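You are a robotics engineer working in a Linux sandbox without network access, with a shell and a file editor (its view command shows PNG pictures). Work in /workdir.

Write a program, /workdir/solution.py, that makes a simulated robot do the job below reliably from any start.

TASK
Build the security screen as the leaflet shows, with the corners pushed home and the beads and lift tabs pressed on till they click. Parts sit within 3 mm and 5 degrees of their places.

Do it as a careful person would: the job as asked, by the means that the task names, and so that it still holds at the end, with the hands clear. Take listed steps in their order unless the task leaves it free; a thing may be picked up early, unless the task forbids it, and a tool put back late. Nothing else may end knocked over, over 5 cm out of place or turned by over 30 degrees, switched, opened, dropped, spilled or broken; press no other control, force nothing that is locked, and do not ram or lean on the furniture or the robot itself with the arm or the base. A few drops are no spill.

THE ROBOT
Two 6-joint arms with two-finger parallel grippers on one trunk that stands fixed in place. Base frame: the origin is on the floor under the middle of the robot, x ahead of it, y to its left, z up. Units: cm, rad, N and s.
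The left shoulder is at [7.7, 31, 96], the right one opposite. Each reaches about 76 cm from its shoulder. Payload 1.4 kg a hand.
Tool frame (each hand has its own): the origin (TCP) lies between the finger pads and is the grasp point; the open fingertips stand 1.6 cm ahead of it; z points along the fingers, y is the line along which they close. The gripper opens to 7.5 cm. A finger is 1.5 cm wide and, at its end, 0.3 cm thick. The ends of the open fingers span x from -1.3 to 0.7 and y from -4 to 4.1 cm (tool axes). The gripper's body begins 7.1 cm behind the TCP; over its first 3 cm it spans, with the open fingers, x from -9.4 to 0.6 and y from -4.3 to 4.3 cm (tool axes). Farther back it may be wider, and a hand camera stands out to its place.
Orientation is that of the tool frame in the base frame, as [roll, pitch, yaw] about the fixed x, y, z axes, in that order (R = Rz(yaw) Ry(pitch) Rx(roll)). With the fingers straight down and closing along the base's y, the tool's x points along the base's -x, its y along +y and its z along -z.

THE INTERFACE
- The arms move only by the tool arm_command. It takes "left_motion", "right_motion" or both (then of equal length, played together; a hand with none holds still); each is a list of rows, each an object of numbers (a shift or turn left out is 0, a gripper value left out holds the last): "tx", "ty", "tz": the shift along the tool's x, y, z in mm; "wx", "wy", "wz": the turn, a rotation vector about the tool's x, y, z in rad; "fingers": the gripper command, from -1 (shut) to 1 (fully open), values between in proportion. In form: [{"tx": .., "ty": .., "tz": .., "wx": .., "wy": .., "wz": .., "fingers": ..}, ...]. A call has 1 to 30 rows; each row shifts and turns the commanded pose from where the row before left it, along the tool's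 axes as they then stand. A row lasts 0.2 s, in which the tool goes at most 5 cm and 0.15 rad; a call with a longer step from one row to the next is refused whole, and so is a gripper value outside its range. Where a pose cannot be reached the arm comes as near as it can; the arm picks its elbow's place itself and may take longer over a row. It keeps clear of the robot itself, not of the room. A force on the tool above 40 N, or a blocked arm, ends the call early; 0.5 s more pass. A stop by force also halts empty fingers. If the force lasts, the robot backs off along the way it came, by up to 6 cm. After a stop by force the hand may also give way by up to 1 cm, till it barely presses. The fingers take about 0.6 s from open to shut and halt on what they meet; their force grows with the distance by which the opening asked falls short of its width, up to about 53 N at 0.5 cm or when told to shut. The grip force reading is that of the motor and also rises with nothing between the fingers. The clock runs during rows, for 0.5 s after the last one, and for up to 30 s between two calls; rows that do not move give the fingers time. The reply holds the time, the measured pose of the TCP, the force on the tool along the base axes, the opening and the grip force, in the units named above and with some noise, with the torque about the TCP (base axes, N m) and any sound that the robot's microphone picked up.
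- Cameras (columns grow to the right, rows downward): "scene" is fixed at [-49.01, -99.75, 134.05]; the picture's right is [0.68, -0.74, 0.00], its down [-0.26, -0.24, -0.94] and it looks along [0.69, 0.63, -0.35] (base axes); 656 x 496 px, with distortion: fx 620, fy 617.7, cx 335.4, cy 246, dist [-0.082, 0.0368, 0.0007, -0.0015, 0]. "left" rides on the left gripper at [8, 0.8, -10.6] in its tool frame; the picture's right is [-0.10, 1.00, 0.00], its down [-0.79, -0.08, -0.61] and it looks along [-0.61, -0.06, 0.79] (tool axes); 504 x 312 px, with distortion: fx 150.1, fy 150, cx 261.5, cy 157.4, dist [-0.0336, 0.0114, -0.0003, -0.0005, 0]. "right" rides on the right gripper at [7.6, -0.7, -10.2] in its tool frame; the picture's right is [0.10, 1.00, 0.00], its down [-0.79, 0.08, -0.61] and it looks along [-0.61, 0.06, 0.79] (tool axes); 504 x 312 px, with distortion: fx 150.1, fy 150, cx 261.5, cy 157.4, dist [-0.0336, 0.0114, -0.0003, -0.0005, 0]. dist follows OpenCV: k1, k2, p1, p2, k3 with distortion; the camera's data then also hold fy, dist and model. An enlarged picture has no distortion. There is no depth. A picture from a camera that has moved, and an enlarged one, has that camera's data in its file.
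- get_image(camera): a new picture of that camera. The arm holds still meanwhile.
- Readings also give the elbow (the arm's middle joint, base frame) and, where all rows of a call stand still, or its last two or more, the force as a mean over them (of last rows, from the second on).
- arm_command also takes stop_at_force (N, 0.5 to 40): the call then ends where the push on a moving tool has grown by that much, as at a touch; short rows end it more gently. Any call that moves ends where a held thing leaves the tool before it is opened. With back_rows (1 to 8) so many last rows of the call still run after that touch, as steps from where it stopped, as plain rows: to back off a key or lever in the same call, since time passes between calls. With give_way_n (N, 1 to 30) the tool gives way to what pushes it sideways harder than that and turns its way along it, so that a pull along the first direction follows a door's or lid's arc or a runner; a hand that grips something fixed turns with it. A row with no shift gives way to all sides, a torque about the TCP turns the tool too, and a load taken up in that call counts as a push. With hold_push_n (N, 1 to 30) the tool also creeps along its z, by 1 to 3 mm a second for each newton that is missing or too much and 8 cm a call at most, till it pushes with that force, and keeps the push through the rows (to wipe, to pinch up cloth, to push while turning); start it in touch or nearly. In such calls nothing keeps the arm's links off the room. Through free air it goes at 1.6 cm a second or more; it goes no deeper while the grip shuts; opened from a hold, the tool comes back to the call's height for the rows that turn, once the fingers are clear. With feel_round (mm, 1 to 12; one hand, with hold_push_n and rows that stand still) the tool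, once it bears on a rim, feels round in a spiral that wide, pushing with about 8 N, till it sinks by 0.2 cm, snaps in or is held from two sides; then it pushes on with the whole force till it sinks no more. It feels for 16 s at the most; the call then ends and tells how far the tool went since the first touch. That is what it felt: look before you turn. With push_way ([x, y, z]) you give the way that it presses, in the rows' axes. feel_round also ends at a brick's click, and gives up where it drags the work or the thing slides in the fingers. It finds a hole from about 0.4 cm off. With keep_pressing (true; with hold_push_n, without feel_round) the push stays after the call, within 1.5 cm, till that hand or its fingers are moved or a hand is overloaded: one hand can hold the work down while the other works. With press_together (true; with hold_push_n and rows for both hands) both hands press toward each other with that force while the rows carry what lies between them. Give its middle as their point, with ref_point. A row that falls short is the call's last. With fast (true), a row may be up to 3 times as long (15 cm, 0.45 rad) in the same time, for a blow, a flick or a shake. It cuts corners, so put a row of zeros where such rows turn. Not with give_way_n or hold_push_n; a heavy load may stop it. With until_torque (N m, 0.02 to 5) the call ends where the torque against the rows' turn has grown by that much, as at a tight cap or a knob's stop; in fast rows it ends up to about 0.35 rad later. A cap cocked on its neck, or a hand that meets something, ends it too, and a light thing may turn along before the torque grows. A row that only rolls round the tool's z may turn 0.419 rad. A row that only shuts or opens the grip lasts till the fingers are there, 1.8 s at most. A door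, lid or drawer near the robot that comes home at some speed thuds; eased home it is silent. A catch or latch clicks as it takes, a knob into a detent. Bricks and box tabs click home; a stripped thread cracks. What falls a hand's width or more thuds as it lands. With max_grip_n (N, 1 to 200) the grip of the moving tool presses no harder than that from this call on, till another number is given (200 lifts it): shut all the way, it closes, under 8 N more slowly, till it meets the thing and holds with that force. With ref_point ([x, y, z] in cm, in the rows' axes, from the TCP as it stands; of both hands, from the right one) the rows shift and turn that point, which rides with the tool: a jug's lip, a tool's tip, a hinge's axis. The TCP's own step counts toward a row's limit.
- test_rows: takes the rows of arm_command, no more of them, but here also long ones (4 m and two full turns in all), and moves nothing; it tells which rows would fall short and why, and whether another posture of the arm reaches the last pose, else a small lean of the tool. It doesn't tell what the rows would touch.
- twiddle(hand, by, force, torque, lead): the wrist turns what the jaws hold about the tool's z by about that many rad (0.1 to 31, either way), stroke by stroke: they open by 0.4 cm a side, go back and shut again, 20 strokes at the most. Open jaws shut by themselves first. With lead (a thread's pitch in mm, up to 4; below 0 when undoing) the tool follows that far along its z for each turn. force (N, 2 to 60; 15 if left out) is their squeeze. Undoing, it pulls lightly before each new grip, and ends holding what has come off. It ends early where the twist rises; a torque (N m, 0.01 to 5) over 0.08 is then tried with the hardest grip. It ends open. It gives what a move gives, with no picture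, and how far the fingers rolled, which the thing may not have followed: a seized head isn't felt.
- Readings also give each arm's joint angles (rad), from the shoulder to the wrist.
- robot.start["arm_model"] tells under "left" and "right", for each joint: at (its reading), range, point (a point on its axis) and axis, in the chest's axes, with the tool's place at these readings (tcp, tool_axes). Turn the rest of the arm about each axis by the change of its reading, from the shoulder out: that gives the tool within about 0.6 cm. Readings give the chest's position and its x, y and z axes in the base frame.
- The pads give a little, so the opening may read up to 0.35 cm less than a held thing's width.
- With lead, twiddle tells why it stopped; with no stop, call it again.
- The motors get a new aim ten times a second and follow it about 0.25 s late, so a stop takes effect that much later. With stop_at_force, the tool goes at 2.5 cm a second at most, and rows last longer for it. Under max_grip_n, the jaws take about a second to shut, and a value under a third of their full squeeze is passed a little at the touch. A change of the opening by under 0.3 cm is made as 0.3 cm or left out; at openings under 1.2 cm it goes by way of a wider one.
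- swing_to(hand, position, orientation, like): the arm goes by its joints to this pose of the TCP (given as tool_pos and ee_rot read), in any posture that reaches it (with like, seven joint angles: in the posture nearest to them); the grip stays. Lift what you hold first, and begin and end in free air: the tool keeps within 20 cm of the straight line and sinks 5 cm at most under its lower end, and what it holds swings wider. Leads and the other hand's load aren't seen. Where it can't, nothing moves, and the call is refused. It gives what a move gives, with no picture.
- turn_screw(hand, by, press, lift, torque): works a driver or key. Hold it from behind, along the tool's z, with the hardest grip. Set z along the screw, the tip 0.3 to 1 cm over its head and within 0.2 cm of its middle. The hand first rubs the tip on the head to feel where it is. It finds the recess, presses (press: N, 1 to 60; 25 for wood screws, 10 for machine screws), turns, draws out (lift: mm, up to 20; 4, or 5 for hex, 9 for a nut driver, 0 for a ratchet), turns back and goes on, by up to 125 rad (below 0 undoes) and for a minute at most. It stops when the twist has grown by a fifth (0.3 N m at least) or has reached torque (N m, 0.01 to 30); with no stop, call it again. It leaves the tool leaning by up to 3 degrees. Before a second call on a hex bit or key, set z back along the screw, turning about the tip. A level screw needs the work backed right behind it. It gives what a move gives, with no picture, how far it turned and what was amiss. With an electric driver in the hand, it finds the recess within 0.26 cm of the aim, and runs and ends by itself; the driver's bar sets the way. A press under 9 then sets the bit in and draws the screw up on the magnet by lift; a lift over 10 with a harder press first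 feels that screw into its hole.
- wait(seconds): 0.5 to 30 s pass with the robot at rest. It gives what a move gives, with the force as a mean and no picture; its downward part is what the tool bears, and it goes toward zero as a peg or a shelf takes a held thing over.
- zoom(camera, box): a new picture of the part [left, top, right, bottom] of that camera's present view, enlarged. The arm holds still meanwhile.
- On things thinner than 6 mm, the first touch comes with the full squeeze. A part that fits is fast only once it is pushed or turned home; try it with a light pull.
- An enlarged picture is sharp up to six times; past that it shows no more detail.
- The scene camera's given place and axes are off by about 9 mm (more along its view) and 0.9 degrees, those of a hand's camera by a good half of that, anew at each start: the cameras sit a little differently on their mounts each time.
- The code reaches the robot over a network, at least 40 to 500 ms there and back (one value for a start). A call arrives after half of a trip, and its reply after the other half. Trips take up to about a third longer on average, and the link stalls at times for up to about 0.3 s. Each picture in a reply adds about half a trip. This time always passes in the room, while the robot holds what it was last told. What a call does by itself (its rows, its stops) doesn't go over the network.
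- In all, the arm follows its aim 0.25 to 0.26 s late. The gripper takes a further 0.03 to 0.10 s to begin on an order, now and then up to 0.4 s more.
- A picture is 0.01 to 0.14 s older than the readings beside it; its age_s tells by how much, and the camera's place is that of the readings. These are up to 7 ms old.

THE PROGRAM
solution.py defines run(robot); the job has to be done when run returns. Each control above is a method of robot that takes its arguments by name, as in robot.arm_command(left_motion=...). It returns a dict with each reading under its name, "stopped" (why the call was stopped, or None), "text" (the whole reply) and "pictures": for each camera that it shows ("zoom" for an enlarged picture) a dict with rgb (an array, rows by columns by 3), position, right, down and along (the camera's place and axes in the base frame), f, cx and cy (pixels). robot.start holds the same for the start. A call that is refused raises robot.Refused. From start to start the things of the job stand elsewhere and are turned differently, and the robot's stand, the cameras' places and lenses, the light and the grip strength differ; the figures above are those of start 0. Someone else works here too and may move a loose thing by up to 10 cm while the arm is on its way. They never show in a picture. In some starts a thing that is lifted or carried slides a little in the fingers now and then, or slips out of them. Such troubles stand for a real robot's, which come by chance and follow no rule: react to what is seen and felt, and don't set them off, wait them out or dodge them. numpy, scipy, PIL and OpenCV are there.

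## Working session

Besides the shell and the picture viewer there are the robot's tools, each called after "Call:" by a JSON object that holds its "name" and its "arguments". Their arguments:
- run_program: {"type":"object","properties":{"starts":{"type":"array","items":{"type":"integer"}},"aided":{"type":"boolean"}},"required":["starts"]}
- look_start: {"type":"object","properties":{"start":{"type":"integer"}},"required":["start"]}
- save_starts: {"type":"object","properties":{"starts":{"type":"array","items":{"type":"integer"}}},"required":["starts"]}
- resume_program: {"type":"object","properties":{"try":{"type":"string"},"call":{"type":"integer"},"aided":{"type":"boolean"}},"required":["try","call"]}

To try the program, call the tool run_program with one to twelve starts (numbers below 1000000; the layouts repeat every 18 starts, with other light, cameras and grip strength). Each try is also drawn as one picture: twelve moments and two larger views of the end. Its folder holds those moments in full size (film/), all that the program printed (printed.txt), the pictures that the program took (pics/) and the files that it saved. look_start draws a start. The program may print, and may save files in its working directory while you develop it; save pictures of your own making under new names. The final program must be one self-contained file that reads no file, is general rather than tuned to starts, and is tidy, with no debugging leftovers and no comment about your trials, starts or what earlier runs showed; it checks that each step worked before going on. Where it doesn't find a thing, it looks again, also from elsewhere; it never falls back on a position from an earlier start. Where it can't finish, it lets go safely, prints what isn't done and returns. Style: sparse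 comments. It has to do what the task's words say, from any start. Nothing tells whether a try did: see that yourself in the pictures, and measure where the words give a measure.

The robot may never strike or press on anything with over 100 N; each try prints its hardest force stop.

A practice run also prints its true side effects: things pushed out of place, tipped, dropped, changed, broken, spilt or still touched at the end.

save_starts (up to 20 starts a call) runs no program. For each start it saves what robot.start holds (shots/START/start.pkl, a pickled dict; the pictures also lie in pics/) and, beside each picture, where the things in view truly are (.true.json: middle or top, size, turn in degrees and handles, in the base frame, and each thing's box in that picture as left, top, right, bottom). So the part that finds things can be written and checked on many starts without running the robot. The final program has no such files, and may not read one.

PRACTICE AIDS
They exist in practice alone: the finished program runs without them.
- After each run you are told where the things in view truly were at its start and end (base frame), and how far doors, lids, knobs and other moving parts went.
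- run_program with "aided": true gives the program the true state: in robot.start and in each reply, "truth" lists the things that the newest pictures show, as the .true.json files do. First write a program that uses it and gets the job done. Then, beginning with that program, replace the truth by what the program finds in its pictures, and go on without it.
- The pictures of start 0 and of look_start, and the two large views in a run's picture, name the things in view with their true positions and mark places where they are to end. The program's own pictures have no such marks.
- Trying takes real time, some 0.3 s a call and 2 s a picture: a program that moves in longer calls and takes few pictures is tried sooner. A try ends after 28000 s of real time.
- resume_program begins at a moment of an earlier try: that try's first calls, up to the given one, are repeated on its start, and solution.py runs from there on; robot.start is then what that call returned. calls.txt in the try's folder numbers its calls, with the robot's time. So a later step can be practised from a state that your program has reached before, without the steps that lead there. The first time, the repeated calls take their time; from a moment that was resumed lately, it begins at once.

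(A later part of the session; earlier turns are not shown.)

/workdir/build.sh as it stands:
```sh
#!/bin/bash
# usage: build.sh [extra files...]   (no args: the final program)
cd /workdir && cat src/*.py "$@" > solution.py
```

```bash
cd /workdir && cat src/k_build.py
```

```text
# ---------------------------------------------------------------- the screen

# For each seat, in the leaflet's order: the part, its pose in the screen's axes (x along the studded rail,
# y towards the top rail), and the seat that it hangs on.
Seat = namedtuple("Seat", "part place anchor")
WIDE, TALL = LONG / 2 + SHOULDER, SHORT / 2 + SHOULDER
SEATS = {
    "bottom rail": Seat("studded rail", flat(0, -TALL, 0), None),
    "bottom left corner": Seat("corner", flat(-WIDE, -TALL, 0), "bottom rail"),
    "bottom right corner": Seat("corner", flat(WIDE, -TALL, PI / 2), "bottom rail"),
    "left rail": Seat("short rail", flat(-WIDE, 0, -PI / 2), "bottom left corner"),
    "right rail": Seat("short rail", flat(WIDE, 0, PI / 2), "bottom right corner"),
    "top rail": Seat("top rail", flat(0, TALL, PI), "right rail"),
    "top left corner": Seat("corner", flat(-WIDE, TALL, -PI / 2), "top rail"),
    "top right corner": Seat("corner", flat(WIDE, TALL, PI), "top rail"),
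    "mesh": Seat("mesh", flat(0, 0, 0, LEDGE), "bottom rail"),
    "left bead": Seat("short bead", flat(1.6 - WIDE, 0, -PI / 2, 0.45), "left rail"),
    "right bead": Seat("short bead", flat(WIDE - 1.6, 0, PI / 2, 0.45), "right rail"),
    "bottom bead": Seat("brown bead", flat(0, 1.6 - TALL, 0, 0.45), "bottom rail"),
    "top bead": Seat("black bead", flat(0, TALL - 1.6, PI, 0.45), "top rail"),
    "left tab": Seat("tab", flat(-STUD, -TALL, 0, HEIGHT), "bottom rail"),
    "right tab": Seat("tab", flat(STUD, -TALL, 0, HEIGHT), "bottom rail"),
}
SIDES = [seat for seat in SEATS if "rail" in seat]
CORNERS = [seat for seat in SEATS if "corner" in seat]
JOINTS = [(corner, rail) for corner in CORNERS for rail in SIDES if rail.split()[0] in corner]
OPPOSITE = dict(zip(SIDES, SIDES[::-1]))
RUN_UP = TANG + 0.8
FINGER_ROOM = TANG + 2.0  # how far back the top lies while its corners are fitted
TRIM = np.array([1.8, 1.8, 0.6, 0.09, 0.09, 0.05])


def joint_axes(corner, rail):
    """In the screen's axes: the origin at the tang's root, x along the tang."""
    start = SEATS[corner].place[:2, 3]
    way = unit(SEATS[rail].place[:2, 3] - start)
    return flat(*(start + SHOULDER * way), np.arctan2(way[1], way[0]), HEIGHT / 2)


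def joints_across(rail):
    """The joints between a rail's two corners and the rails that run across it."""
    return [(corner, other) for corner, other in JOINTS if other != rail and (corner, rail) in JOINTS]


class Builder(Finder):
    @property
    def site(self):
        """Left of the fence; the farther left that is, the more it is turned to suit the right arm."""
        x, y = self.bench[:2, 3]
        far = np.clip(y - 2, 0, 12)
        return flat(max(x - 7.4, 31.1 + 0.1 * far), y + 29, 1.1 * DEG * far - PI / 2, TOP) @ pose(8.9 * Y_AXIS)

    @property
    def reserved(self):
        return apply(self.site, grid((-17, 18), (-11, 15)))

    def screen(self, seat="bottom rail"):
        """The screen's axes, as the part in that seat has them."""
        return self.parts[seat].T @ inv(SEATS[seat].place) if seat else self.site

    def midway(self, seats):
        first, last = self.screen(seats[0]), self.screen(seats[-1])
        return nudged(first, between(first, last) / 2)

    def seat_of(self, seat):
        return self.screen(SEATS[seat].anchor) @ SEATS[seat].place

    def fasten(self, seat):
        self.world.place(self.parts[seat], self.seat_of(seat), self.parts[SEATS[seat].anchor])

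    def done(self, seat):
        return seat in self.parts and self.parts[seat].fast

    def play(self, corner, rail):
        """The gap at a joint, how far the tube's mouth lies to the side of the tang's axis, and the angle."""
        axes = joint_axes(corner, rail)
        mouth = inv(self.screen(corner) @ axes) @ self.screen(rail) @ axes
        return np.array([*mouth[:2, 3], yaw_of(mouth)])

    def engaged(self, joint):
        return set(joint) <= set(self.parts) and (abs(self.play(*joint)) < (TANG - 0.4, 0.5, 0.2)).all()

    def skew(self):
        """How far the top corners are from lying square above the bottom ones."""
        a, b, c, d = (self.parts[seat].T[:3, 3] for seat in CORNERS)
        return (c + d - a - b) @ unit(b + d - a - c) / 2

    def unsettle(self, shift, turn):
        """Allows for the frame's parts having slid, as far as their joints let them."""
        plays = {joint: self.play(*joint) for joint in JOINTS if self.engaged(joint)}
        self.world.loosen([b for b in self.parts.values() if b.parent is None], shift, turn)
        for joint, (gap, _, angle) in plays.items():
            self.world.tie([self.parts[seat] for seat in joint], lambda: self.play(*joint),
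                           (max(gap, 0), 0, 0.7 * angle), (1.5 * shift, 0.04, 0.025))

    def outline(self, seats):
        return np.vstack([around(self.parts[seat].middle, 3.5) for seat in seats])

    def view_frame(self, shift=0.2):
        """Measures all that is built, from above."""
        hand, corners = self.world.left, [seat for seat in CORNERS if seat in self.parts]
        self.vantage(hand, np.vstack([part.points for part in self.parts.values()]))
        known = self.world.saved()
        self.unsettle(shift, shift / 12)
        self.inspect(hand, [self.parts[s] for s in SIDES + CORNERS if s in self.parts], *[self.outline([seat]) for seat in corners])
        if "mesh" in self.parts and not all(self.engaged(joint) and self.play(*joint)[0] > -0.25 for joint in JOINTS):
            self.relocate(known)

    def relocate(self, known):
        """Tries whether the last pictures are better explained by the whole frame having slid."""
        world, hand = self.world, self.world.left
        frame = [b for b in self.parts.values() if b.parent is None]
        fits = [(world.agreement(hand, world.pictures, frame)[2], world.saved())]
        for x, y, _ in grid((-3, 3.1, 2), (-3, 3.1, 2)):
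            world.restore(known)
            for body in frame:
                body.rel = shifted(body.T, (x, y, 0))
            world.doubt(frame, 0.9, 0.04)
            world.fit(hand, world.pictures[:1])
            self.unsettle(0.3, 0.02)
            world.fit(hand, world.pictures)
            fits.append((world.agreement(hand, world.pictures, frame)[2], world.saved()))
        world.restore(max(fits, key=lambda fit: fit[0])[1])

    def spare(self, seat, near):
        loose = [b for b in self.world.named(SEATS[seat].part) if b not in self.parts.values()]
        return min(loose, key=lambda b: cKDTree(near[:, :2]).query(b.middle[:2])[0]
                   + 3 * cKDTree(self.reserved[:, :2]).query(b.middle[:2])[0] - 300 * b.T[2, 2])

    def lay_rail(self, seat):
        rail, joints = self.world.named(SEATS[seat].part)[0], [joint for joint in JOINTS if seat in joint]
        screen = self.site if seat == "bottom rail" else self.screen() @ pose(FINGER_ROOM * Y_AXIS)
        goal = screen @ SEATS[seat].place
        if any(map(self.engaged, joints)) or seat in self.parts and norm(between(goal, rail.T) * [1, 1, 1, 0, 0, 20]) < 3:
            return
        for stale in set(sum(joints, ())):
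            self.parts.pop(stale, None)
        area = self.footprint(rail, goal)
        if seat == "top rail":
            area = np.vstack([area, apply(self.screen(), grid((-10, 11), (-7, 12)))[:, :2]])
        self.clear(area, [rail, *self.parts.values()])
        hand, goal = self.take(rail, [goal], hands=[self.world.left])
        self.put(hand, goal)
        self.parts[seat] = rail

    def fit_corner(self, seat):
        joint = seat, SEATS[seat].anchor
        way = joint_axes(*joint)[:3, 0]
        free_tang = X_AXIS if SEATS[seat].place[:3, 1] @ way > 0.5 else Y_AXIS
        self.join(seat, joint[1], way, joint, lambda corner: corner_grips(corner, free_tang), 0.13)

    def fit_side(self, seat):
        places = -SEATS[seat].place[1, 0] * np.array([2, 0, 4])
        self.join(seat, "bottom rail", -Y_AXIS, (SEATS[seat].anchor, seat),
                  lambda rail: [g for rank, x in enumerate(places) for g in rail_grips(rail, x, 0.3 * rank)], 0.6)

    def join(self, seat, onto, way, joint, grips_on, within):
        """Makes one joint; once the part is joined at its other end too, square_up sees to it."""

        def grips(part):
            """Those with the camera over the joint are better."""
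            return [Grip(g.rel, g.width, g.cost - (SEATS[seat].place @ g.rel)[:3, 0] @ way) for g in grips_on(part)]

        for _ in range(4):
            if seat not in self.parts:
                self.line_up(seat, onto, way, grips)
            elif self.engaged(joint) and (self.play(*joint)[0] < within or all(self.engaged(j) for j in JOINTS if seat in j)):
                return
            else:
                self.seize(self.parts[seat], grips(self.parts[seat]))
            self.slide_on(seat, [onto], way, [joint])
        raise Failed("the %s does not go home" % seat)

    def top_gaps(self):
        """How far each end of the top rail is short of its place on the side rails."""
        return np.array([apply(inv(self.screen(side)) @ self.screen("top rail"), SEATS[corner].place[:3, 3])[1] - TALL
                         for corner, side in joints_across("top rail")])

    def carry_top(self, gap):
        """Lifts the held top into line with the sides; dragged across the table, it would leave a corner behind."""
        hand, rail, screen = self.world.left, self.parts["top rail"], self.midway(SIDES[1:3])
        gap += max(apply(inv(screen), self.parts[side].T[:3, 3])[1] for side in SIDES[1:3])
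        goal = screen @ pose(gap * Y_AXIS) @ SEATS["top rail"].place @ inv(rail.rel)
        free = shifted(hand.T, min(0, self.top_gaps().min() - TANG - 0.4) * rail.T[:3, 1])
        for T in (free, raised(free, 0.7), raised(goal, 0.7), goal):
            hand.line(T, 0.4)
        hand.settle(goal, 0.08, 3)

    def draw_back(self):
        """Unless the top is on, makes room for a finger between its tangs and the sides."""
        if self.top_gaps().min() < FINGER_ROOM - 0.75 and not all(map(self.engaged, joints_across("top rail"))):
            self.seize_rail("top rail")
            self.carry_top(FINGER_ROOM - 0.2)
            self.unsettle(0.3, 0.02)
            self.release(self.world.left)
            self.view_frame()

    def fit_top(self):
        """Swings the side rails until their mouths are as far apart as the tangs, and slides the top on."""
        hand, joints = self.world.left, joints_across("top rail")
        if all(self.engaged(joint) for joint in joints):
            return
        for _ in range(7):
            self.view_frame()
            if (max(self.play(corner, "top rail")[0] for corner, _ in joints) > 0.25
                    or not all(self.engaged(joint) for joint in JOINTS if joint not in joints)):
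                raise Failed("a joint has come open")
            spread = self.play(*joints[1])[1] - self.play(*joints[0])[1] - 0.16
            if abs(spread) < 0.23 or any(self.engaged(joint) for joint in joints):
                break
            turns = {"left rail": -spread / (SHORT - 1), "right rail": spread / (SHORT - 1)}
            seat = min(turns, key=lambda s: abs(yaw_of(inv(self.screen()) @ self.screen(s)) + turns[s]))
            rail, mouth = self.parts[seat], SEATS[seat].place[1, 0]
            self.seize(rail, rail_grips(rail, 4.5 * mouth))
            pivot = pose(-mouth * (SHORT / 2 - 1) * X_AXIS)
            hand.settle(rail.T @ pivot @ flat(0, 0, turns[seat].clip(-0.03, 0.03)) @ inv(rail.rel @ pivot), 0.04, 4)
            self.release(hand)
        self.push_in("top rail")
        if not all(self.engaged(joint) for joint in joints):
            raise Failed("the top does not go on")

    def seize(self, part, grips):
        """Grips a part of the frame where it lies."""
        grip = self.best_way(part, self.world.left, grips, [part.T], list(self.parts.values()))[1]
        if not grip:
            raise Failed("the %s can't be gripped where it lies" % part.name)
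        self.pick(self.world.left, part, grip, 0)

    def seize_rail(self, seat):
        """Grips a rail of the frame by its middle, over its bead if it has one, with the corners that are in it."""
        rail, bead = self.parts[seat], seat.replace("rail", "bead")
        rail.riders = [self.parts[corner] for corner, _ in joints_across(seat) if self.engaged((corner, seat))]
        self.seize(rail, grips_at(rail, (0, 0.58, 0), Y_AXIS, TUBE + 1.15, 0.85) if bead in self.parts
                   else grips_at(rail, (0, 0, 0), Y_AXIS, TUBE, 0.85 if "mesh" in self.parts else 0.45))

    def push_in(self, seat):
        """Pushes a rail, with its two corners, squarely towards the opposite one until that gives way too."""
        joints = joints_across(seat)
        self.seize_rail(seat)
        apart = seat == "top rail" and self.top_gaps().min() > TANG - 0.1
        if apart:
            self.carry_top(RUN_UP - 0.2)
        self.vantage(self.world.right, self.outline(CORNERS))
        for _ in range(2 * apart):
            if abs(self.watch_joints(joints, [self.parts[seat]], 0.15, True)[:, 1].mean()) < 0.13:
                break
            self.carry_top(RUN_UP - 0.2)
        beyond = max(self.play(*joint)[0] for joint in joints_across(OPPOSITE[seat]))
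        beyond += 0.15 + abs(self.skew()) * all(self.engaged(joint) for joint in joints)
        self.slide_on(seat, [other for _, other in joints], SEATS[seat].place[:3, 1], joints, beyond)

    def square_up(self, within=0.1):
        if self.world.right.held or "mesh" in self.parts and not self.done("mesh"):
            return
        for _ in range(7):
            self.view_frame()
            if not all(self.engaged(joint) for joint in JOINTS):
                raise Failed("a joint has come open")
            gaps = {seat: max(self.play(*joint)[0] for joint in joints_across(seat)) for seat in SIDES}
            if max(gaps.values()) < within and abs(self.skew()) < 1.3 * within:
                return
            homeward = (inv(self.screen()) @ self.site)[:3, 3].clip(-2, 2)
            self.push_in(max(SIDES, key=lambda s: max(gaps[s], 0.7 * gaps[OPPOSITE[s]], 0.08)
                             + 0.01 * SEATS[s].place[:3, 1] @ homeward))
        raise Failed("the frame does not close")

    def line_up(self, seat, onto, way, grips_on):
        """Sets a part down a run-up short of its seat, and grips it anew so that it lies flat."""
        hand = self.world.left

        def at(gap):
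            return self.screen(onto) @ shifted(SEATS[seat].place, -gap * way)

        area = np.vstack([apply(at(gap), SHAPES[SEATS[seat].part].dots) for gap in (0, RUN_UP)])
        part = self.spare(seat, area)
        self.clear(area, [part, *self.parts.values()])
        self.take(part, [at(RUN_UP)], hands=[hand], grips=self.usable(hand, grips_on(part), at(0), [part]))
        self.unsettle(0.15, 0.015)
        self.bring(hand, at(RUN_UP), others=[self.parts[SEATS[seat].anchor]])
        self.lower(hand, at(RUN_UP))
        self.release(hand)
        self.parts[seat] = part
        self.seize(part, grips_on(part))

    def watch_joints(self, joints, watched, shift, wide):
        world = self.world
        self.unsettle(shift, 0.008)
        world.loosen(world.left.held.group, 0.04, 0.004)
        if len(joints) > 1:
            world.look(world.right, self.outline(CORNERS), self.outline(CORNERS[1::2]), wide=wide)
        spots = np.vstack([around((self.screen(joint[0]) @ joint_axes(*joint))[:3, 3], 6) for joint in joints])
        self.inspect(world.left, watched, spots, wide=wide)
        return np.array([self.play(*joint) for joint in joints])

    def slide_on(self, seat, onto, way, joints, beyond=0.0):
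        """Slides the held part home along the table, watching how the loose parts ahead of it give way."""
        hand, part = self.world.left, self.parts[seat]
        watched = [self.parts[s] for s in joints[0]] if len(joints) == 1 else [part]
        trim, start = between(hand.reading_for(hand.T), hand.command), hand.T
        gaps, moved, waits, wiggle = np.array([self.play(*joint)[0] for joint in joints]), 0.0, 0, 0
        allowed, extra = gaps.max() + 1.5, beyond
        for step in range(30):
            plays = self.watch_joints(joints, watched, 0.05 + 0.35 * abs(moved) * (gaps.min() < TANG + 0.5), step == 0)
            last_gaps, gaps, (gap, offset) = gaps, plays[:, 0], plays[:, :2].mean(0)
            beyond -= moved * (last_gaps.max() < 0.15)
            if gaps.max() < (0.1 if last_gaps.max() < 0.15 and step else 0.035) and beyond <= 0:
                break
            if gaps.min() > TANG and np.ptp(plays[:, 1]) > 0.55 and step > 1:
                break
            screen = self.midway(onto)
            ahead = screen[:3, :3] @ way
            if between(start, hand.T)[:3] @ ahead + gaps.max() > allowed + extra * (gaps.max() < TANG - 0.4):
                break
            side = np.cross(UP, ahead)
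            miss = between(hand.T, screen @ SEATS[seat].place @ inv(part.rel))
            free = np.clip(gap - 0.7, 0, 1)
            miss[:3] = miss[2] * UP + (free * offset + (1 - free) * (len(joints) == 1) * miss[:3] @ side) * side
            stride = 0.3 if gap > TANG - 0.5 else np.clip(gap + 0.08 + beyond / 2, 0.15, 0.6)
            if gaps.min() > TANG + 0.45 or gaps.min() > TANG - 0.15 and abs(offset) > 0.25:
                stride = gaps.min() - TANG - 0.25
            elif gaps.min() > TANG and abs(offset) > 0.07 and waits < 4:
                stride, waits = 0, waits + 1
            stuck = moved > 0.08 and gap < TANG + 0.2 and ((last_gaps - gaps < 0.4 * moved) & (gaps > 0.1)).any()
            wiggle = (-np.sign(wiggle) or 1) * stuck * (len(joints) == 1 or gap > 1)
            last, aim = hand.T, nudged(hand.T, miss + np.r_[stride * ahead + 0.08 * wiggle * side, np.zeros(3)])
            aim = nudged(aim, np.r_[np.zeros(3), 0.012 * wiggle * (len(joints) == 1) * UP])
            hand.ramp(nudged(hand.reading_for(aim), trim), 0.25)
            lag = between(hand.T, aim)
            lag[2] = max(lag[2], -0.04 * (hand.push[2] + 1.5))
            trim = np.clip(trim + 0.6 * lag, -TRIM, TRIM)
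            moved = between(last, hand.T)[:3] @ ahead
        hand.line(hand.T)
        self.unsettle(0.2, 0.015)
        self.release(hand, others=[b for b in watched if b is not part])
```

```bash
cd /workdir && cat src/l_mesh.py
```

```text
# ---------------------------------------------------------------- the mesh

MESH_LONG, MESH_WIDE, MESH_THICK = 11.85, 8.35, 0.2
SLOPES = np.arange(15, 56, 3) * DEG
FLIPS = [pose((0, 0, 0.1), rot(PI * axis)) @ pose((0, 0, -0.1)) for axis in np.vstack([np.zeros(3), np.eye(3)])]
BITE, CRADLE = 2.2, 5.0
WIGGLES = np.vstack([np.zeros(3), np.eye(3), -np.eye(3)]) * (0.33, 0.33, 0.033)
FINGER_GIVE = 0.45
# The far edge's way in: short of its seat, aside, height, roll, and how closely that is kept.
ENTRY = [(0.8, 0.4, 3, 0.08, 0.3), (0.7, 0.4, 1.9, 0.08, 0.1), (0.7, 0.4, 0.5, 0.08, 0.15),
         (0.6, -0.35, 0.5, 0.08, 0.3), (0.5, -0.35, 0.4, 0, 0.3), (0.4, 0, 0.05, 0, 0.3)]


def sloping(screen, slope, short=0.0, height=0.0):
    """The mesh with its left edge over its seat and its right edge raised."""
    return screen @ pose((short - MESH_LONG, 0, LEDGE + height), rot((0, -slope, 0))) @ pose((MESH_LONG, 0, 0))


def at_edge(y, side, slant, pitch=0.0, width=MESH_THICK):
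    """The tool's pose, in the mesh's axes, when the mesh's right edge lies across the lower pad."""
    inward = np.array([-np.cos(slant), np.sin(slant), 0])
    R = rot((0, -pitch, 0)) @ np.c_[np.cross(side * UP, inward), side * UP, inward]
    return pose((MESH_LONG, y, 0), R) @ pose((0, side * width / 2, BITE + slant - TIP))


class MeshLayer(Builder):
    def lowering(self, mesh, y, side, slant, slope):
        """Poses in which the open hand lets the mesh's edge down to just above the rail, and its slope then."""
        hand, screen = self.world.right, self.screen("left rail")
        first = np.array([slope - 0.1, slant, 0.1, 0.4])
        for pitch, turned in itertools.product(np.arange(22, 45, 4) * DEG, np.minimum(slant, np.array([25, 12, 0]) * DEG)):
            low = np.arcsin((1.75 + (BITE + turned) * np.cos(turned) * np.sin(pitch)) / (2 * MESH_LONG))
            path = [sloping(screen, a, short) @ at_edge(y, side, b, c, CRADLE)
                    for a, b, c, short in np.linspace(first, (low, turned, pitch - low, -0.3), 14)]
            if self.clearance(hand, path + [shifted(path[-1], 4 * screen[:3, 0])], CRADLE, [mesh], partner=False).min() > 0.25:
                return path, low
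        return None

    def landings(self, mesh, rel):
        """The slopes at which the right hand, at rel on the mesh, can set its far edge down, and their costs."""
        hand = self.world.right
        poses = np.array([sloping(self.screen(), slope, 0.5, height) @ rel for slope in SLOPES for height in (0, 6)])
        free = self.clearance(hand, poses, CRADLE, [mesh], partner=False).reshape(-1, 2).min(1) > 1
        room = hand.joints(poses)[1].reshape(-1, 2).min(1)
        return list(zip(5 * SLOPES[free] + 0.3 / room[free], SLOPES[free]))

    def first_workable(self, mesh, plans):
        for cost, hold, slope in sorted(plans)[:80]:
            if self.lowering(mesh, *hold, slope):
                return cost, hold, slope
        return np.inf, None, None

    def holds(self, mesh, shifts):
        """The holds, with their costs, that the right hand can take on the mesh at those places along the slot."""
        hand, found = self.world.right, []
        for hold in itertools.product((-6.8, -4, -1), (-1, 1), np.arange(0, 81, 8) * DEG):
            rel = at_edge(*hold)
            poses = [raised(mesh.T @ pose(-shift * X_AXIS) @ rel, z) for shift in shifts for z in np.linspace(0, hold[0] + 13.3, 4)]
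            if ((mesh.shape.gap(apply(rel, HAND_BALLS[:, :3])) - HAND_BALLS[:, 3]).min() > 0.8
                    and self.clearance(hand, poses, 3.0, [mesh], partner=False).min() > 0.1):
                found.append((hold[2] - 0.1 * hold[0] + 0.1 / hand.joints(poses)[1].min(), hold))
        return found

    def grip_mesh(self, mesh, hold):
        hand = self.world.right
        self.travel(hand, raised(mesh.T @ at_edge(*hold), hold[0] + 13.3), 3.0)
        self.world.doubt([mesh], 0.25, 0.02, lying=False)
        self.inspect(hand, [mesh], around((mesh.T @ at_edge(*hold))[:3, 3], 5))
        T = mesh.T @ at_edge(*hold)
        hand.line(raised(T, hold[0] + 12.8))
        hand.line(T, 1.0)
        if hand.settle(T, 0.08, 4) > 0.4:
            hand.line(raised(T, hold[0] + 13.3))
            raise Failed("the fingers met something at the mesh")
        self.close_on(hand, mesh, MESH_THICK)

    def take_mesh(self, mesh):
        """Lifts the mesh out by its near edge; one that stands too near is first moved along its slot."""
        world, hand = self.world, self.world.right
        outward = unit((mesh.middle - hand.chain.base) * [1, 1, 0])
        world.place(mesh, min((mesh.T @ flip for flip in FLIPS), key=lambda T: T[2, 1] + T[:3, 0] @ outward))

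        def plan(shift):
            return self.first_workable(mesh, [(own + cost, hold, slope) for own, hold in self.holds(mesh, [shift])
                                              for cost, slope in self.landings(mesh, at_edge(*hold))])

        spare = 5.8 - apply(inv(mesh.T), world.named("stand")[0].middle)[0]
        cost, hold, slope = plan(0)
        if plan(spare)[0] + 1 < cost and (holds := self.holds(mesh, [0, spare])):
            goal = mesh.T @ pose(-spare * X_AXIS)
            self.grip_mesh(mesh, min(holds, key=lambda entry: entry[0] - 2 * entry[1][2])[1])
            T = goal @ inv(mesh.rel)
            for step in (raised(hand.T, 0.8), raised(T, 0.8), T):
                hand.line(step, 0.4)
            hand.set_width(3.0)
            hand.held = None
            world.place(mesh, mesh.T)
            hand.line(raised(hand.T, mesh.points[:, 2].max() + 4.5 - hand.T[2, 3]))
            cost, hold, slope = plan(0)
        if not hold:
            raise Failed("no grip brings the mesh into the frame")
        self.grip_mesh(mesh, hold)
        self.mesh_plan, self.mesh_home = (hold, slope), mesh.T
        hand.ramp(raised(hand.command, 6.5), 0.6)

    def aim_edge(self, mesh, low, short, aside, height, roll):
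        """The tool's pose that has the mesh's far edge that far from its seat, and rolled up about its low end."""
        hand, corner = self.world.right, np.array([-MESH_LONG, low * MESH_WIDE, 0])
        grip = pose(hand.T[:3, 3])
        axis = unit(apply(mesh.T, corner) - grip[:3, 3])
        twist = -axis * (mesh.T[2, 1] + low * roll) / np.cross(axis, mesh.T[:3, 1])[2]
        turns = np.array([grip @ pose(rotation=rot(share * twist)) @ inv(grip) for share in (1, 0.7, 0.35, 0)])
        rolled = turns[0] @ mesh.T
        x, y, z = apply(rolled, corner)
        edge = flat(x, y, np.arctan2(-rolled[0, 1], rolled[1, 1]), z)
        poses = self.screen("left rail") @ pose(corner + (short, -low * aside, LEDGE + height)) @ inv(edge) @ turns @ hand.T
        free = self.clearance(hand, poses, CRADLE, [mesh], partner=False)
        return poses[np.argmax(np.minimum(hand.joints(poses)[1], 0.08) + (free > 0.5))]

    def set_edge(self, mesh, slope):
        """Dips one far corner into the frame, leans it on the rail beside it, and levels the edge on to the flange."""
        world, hand = self.world, self.world.right
        self.travel(hand, sloping(self.screen("left rail"), slope, 0.6, 6) @ inv(mesh.rel))
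        self.vantage(world.left, np.vstack([self.outline(CORNERS[::2]), raised(mesh.T, -3)[:3, 3] + around(0, 12)]),
                     face=unit(UP - self.screen()[:3, 0]))
        world.doubt([mesh], 0.3, 0.1, lying=False)
        self.watch_mesh(mesh, [mesh])
        low = -np.sign(mesh.T[2, 1])
        for short, aside, height, roll, within in ENTRY:
            T = self.aim_edge(mesh, low, short, aside, height, roll)
            hand.glide(T, 0.5)
            hand.settle(T, within, 3, apply(mesh.rel, (-MESH_LONG, low * MESH_WIDE, 0)))
            if height > HEIGHT:
                self.watch_mesh(mesh, [mesh] * (height > 2))

    def lay_mesh(self):
        """Sets the far edge on the flanges, lets the near edge down on one finger, and draws that finger out."""
        world, hand = self.world, self.world.right
        if "mesh" in self.parts:
            return
        mesh = world.named("mesh")[0]
        if not hand.held:
            self.take_mesh(mesh)
        hold, slope = self.mesh_plan
        self.set_edge(mesh, slope)
        slope = self.first_workable(mesh, [(abs(s - np.arcsin(mesh.T[2, 0])), hold, s) for s in SLOPES])[2]
        if not slope:
            raise Failed("the hand has no room to let the mesh down")
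        self.hold_down(apply(self.parts["left rail"].T, (0, -0.2, HEIGHT)), 5)
        path, low = self.lowering(mesh, *hold, slope)
        slip = between(sloping(self.screen("left rail"), slope, 0.4) @ at_edge(*hold), hand.T)
        with suppress(Failed):
            for width in (1.5, 3, CRADLE):
                hand.send([hand.command], width)
            world.place(mesh, sloping(self.screen("left rail"), low))
            hand.follow([nudged(T, slip * share) for T, share in zip(path, np.linspace(0.9, 0, len(path)))], 0.8)
            self.let_up()
            self.true_up(mesh)
        self.hold_down(apply(self.screen("left rail"), (1.8 - MESH_LONG, 0, 1.2)), 8)
        hand.held, self.parts["mesh"], mesh.shape = None, mesh, SHAPES["laid mesh"]
        world.place(mesh, self.seat_of("mesh"))
        hand.ramp(shifted(hand.command, 4 * self.screen()[:3, 0]), 0.3)
        self.let_up()
        hand.line(raised(hand.T, 4))
        self.park(hand)

    def hold_down(self, point, force):
        hand = self.world.left
        with suppress(Failed):
            self.touch(hand, point)
            hand.bear_down(2.0, 1.2)
            hand.press(hand.T, -force * UP)

    def let_up(self):
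        hand = self.world.left
        hand.press(hand.T, -0.5 * UP)
        hand.line(raised(hand.T))

    def true_up(self, mesh):
        """Moves the finger that carries the mesh's near edge until that edge is over its seat."""
        world, hand = self.world, self.world.right
        self.vantage(world.left, self.outline(CORNERS))
        world.doubt([mesh], 0.4, 0.03)
        self.unsettle(0.2, 0.015)
        for _ in range(2):
            self.watch_mesh(mesh)
            miss = self.mesh_miss(mesh).diagonal().clip(-1, 1)
            miss[0] *= miss[0] < -0.3
            if abs(miss).max() < 0.1:
                break
            hand.settle(shifted(hand.T, self.screen()[:3, :2] @ miss), 0.05, 3)
            world.doubt([mesh], norm(miss), norm(miss) / 20)

    def mesh_miss(self, mesh):
        """How far the middles of the mesh's left and right edge are from their seats, in the screen's axes."""
        return np.array([(x, 0) - apply(inv(self.screen(rail)) @ mesh.T, (x, 0, 0))[:2]
                         for x, rail in ((-MESH_LONG, "left rail"), (MESH_LONG, "right rail"))])

    def watch_mesh(self, mesh, checked=()):
        self.world.doubt([mesh], 0.08, 0.015, lying=False)
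        self.unsettle(0.04, 0.004)
        self.inspect(self.world.left, checked, np.vstack([mesh.points, self.outline(CORNERS)]))

    def covered(self, rail, place):
        """How wide a strip of the rail's white top the mesh dims at that place along it."""
        world, hand = self.world, self.world.left
        spots = grid((-0.7, 0.71, 0.05), (-0.8, 0.99, 0.03), HEIGHT) + place * X_AXIS
        local = apply(inv(hand.camera) @ rail.T, spots)
        if not world.pictures[0].shows(world.pictures[0].pixels(local)).all() or (
                trace(hand.camera, local / local[:, 2:], world.screens(hand), 0.2)[1] >= 0).any():
            self.vantage(hand, around(apply(rail.T, (0.7 * place, 3, 0)), 7))
            world.look(hand)
        picture = world.shoot(hand, apply(rail.T, spots))
        light = picture.sample(picture.pixels(apply(inv(hand.camera) @ rail.T, spots))).reshape(29, -1, 3).mean((0, 2))
        white = max(light.max(), 0.85 * np.percentile(picture.rgb.mean(2), 98))
        return 0.03 * (light < 0.6 * white).sum()

    def overhang(self):
        """The shift and turn that take the mesh off the rails on which the camera sees it lie."""
        self.view_frame(0.5)
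        rows, wanted = [], []
        for corner, side in JOINTS:
            rail = self.parts[side]
            place = 0.7 * apply(inv(rail.T), self.parts[corner].T[:3, 3])[0]
            overlap = self.covered(rail, place)
            rows.append([*rail.T[:2, 1], place])
            wanted.append((overlap + 0.1) * (overlap > 0.05))
        return 2 * np.linalg.lstsq(np.array(rows), np.array(wanted), rcond=None)[0]

    def on_flanges(self):
        return apply(self.world.left.T, TIP * UP)[2] < TOP + LEDGE + MESH_THICK + 0.3

    def rub_in(self, moves):
        """Draws the mesh along under the fingertips, to one place after the other, until it drops in."""
        hand, tips = self.world.left, pose(TIP * UP)
        start = hand.T @ tips
        for x, y, turn in moves:
            for _ in range(12):
                miss = between(hand.T @ tips, nudged(start, np.array([x, y, 0, 0, 0, turn]))) * [1, 1, 0, 0, 0, 1]
                if self.on_flanges() or norm(miss * [1, 1, 1, 1, 1, 6]) < 0.09:
                    break
                hand.ramp(nudged(hand.command, miss * min(0.9, 0.6 / norm(miss))), 0.25)

    def seat_mesh(self):
        """Feels whether the mesh lies down on the flanges, and draws it off the rails until it does."""
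        hand = self.world.left
        if self.done("mesh"):
            return
        for attempt in range(10):
            move = self.overhang()
            self.touch(hand, apply(self.screen(), (0, 0, HEIGHT + 0.3)), 6.0)
            hand.bear_down(2.0 + min(attempt, 3) / 2, 2.0)
            if self.on_flanges():
                self.fasten("mesh")
                return self.let_up()
            stroke = move * (1 + min(attempt, 4) / 4 + FINGER_GIVE / max(norm(move), 0.15))
            self.rub_in(stroke + WIGGLES[:1 if norm(move) > 0.5 else None])
            self.let_up()
        raise Failed("the mesh does not drop into the frame")

    def touch(self, hand, point, width=0.3):
        """Brings the fingertips down to just above a point; gives the pose in which they rest on it."""
        headings, ignore = yaw_of(self.screen()) + np.arange(4) * PI / 2, [*self.parts.values(), *self.world.named("mesh")]
        poses = np.array([tips_at(point, facing(heading, tilt), point[2] - TOP) for heading in headings for tilt in TILTS[2:8]])
        free = np.minimum(*[self.clearance(hand, raised(poses, z), width, ignore) for z in (0, 2.5)])
        cost = 0.12 / hand.joints(poses)[1].clip(0.01) + 30 * (1 + poses[:, 2, 2]) - 0.2 * poses[:, :3, 0] @ hand.T[:3, 0]
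        if free.max() < 0.05:
            raise Failed("the fingertips don't reach the place to press")
        T = poses[np.argmin(np.where(free >= 0.05, cost, np.inf))]
        self.travel(hand, raised(T, 2.5), width, alone=True)
        self.world.look(hand)
        hand.line(raised(T, 0.4), 0.8)
        hand.settle(raised(T, 0.15), 0.08, 3)
        return T
```

```bash
cd /workdir && grep -n -B2 -A4 "def wrap" src/*.py; grep -n "wrap" harness.py exp/*.py tools/*.py mock.py | head
```

```text
src/a_math.py-50-
src/a_math.py-51-
src/a_math.py:52:def wrap(angle):
src/a_math.py-53-    return (angle + PI) % (2 * PI) - PI
src/a_math.py-54-
src/a_math.py-55-
src/a_math.py-56-def norm(vector):
exp/trace.py:13:        def wrap_(f, n=n):
exp/trace.py:14:            @functools.wraps(f)
exp/trace.py:18:        if hasattr(cls, n): setattr(cls, n, wrap_(getattr(cls, n)))
tools/c2.py:13:    A,B=apply(t.T,sh),apply(b.T,sh); a=wrap(2*(yaw_of(t.T)-yaw_of(b.T)))/2
```

```bash
cd /workdir && sed -i '52,55d' src/a_math.py && sed -n 44,60p src/a_math.py && ./build.sh && python3 -c "import solution" && tools/m3 031_start95 031_start85; ./build.sh; cp solution.py old/cand_040.py
```

```text
def apply(T, points):
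    return np.asarray(points, float) @ T[:3, :3].T + T[:3, 3]


def yaw_of(T):
    return np.arctan2(T[1, 0], T[0, 0])


def norm(vector):
    return np.linalg.norm(vector, axis=-1)


def unit(vector):
    vector = np.asarray(vector, float)
    return vector / (norm(vector)[..., None] + 1e-12)


031_start85 [35. 7.] | F 3 the short rail RAKE [0. 0. 0.] 0 cost inf; [-1. -1. 32.] 18 cost 3.9; [-1. -1. 32.] 18 cost 3.9; [-1. -1. 32.] 18 cost 0.0; => step 22 t 1009 cpu 12 relays 7 standups 2
031_start95 [35. 12.] [0. 0. 0.] 0 cost inf; [-4. -1. 32.] 21 cost 4.9; [-4. -1. 32.] 21 cost 5.0; [-4. -1. 32.] 18 cost 0.0; => step 22 t 1092 cpu 12 relays 9 standups 2
```

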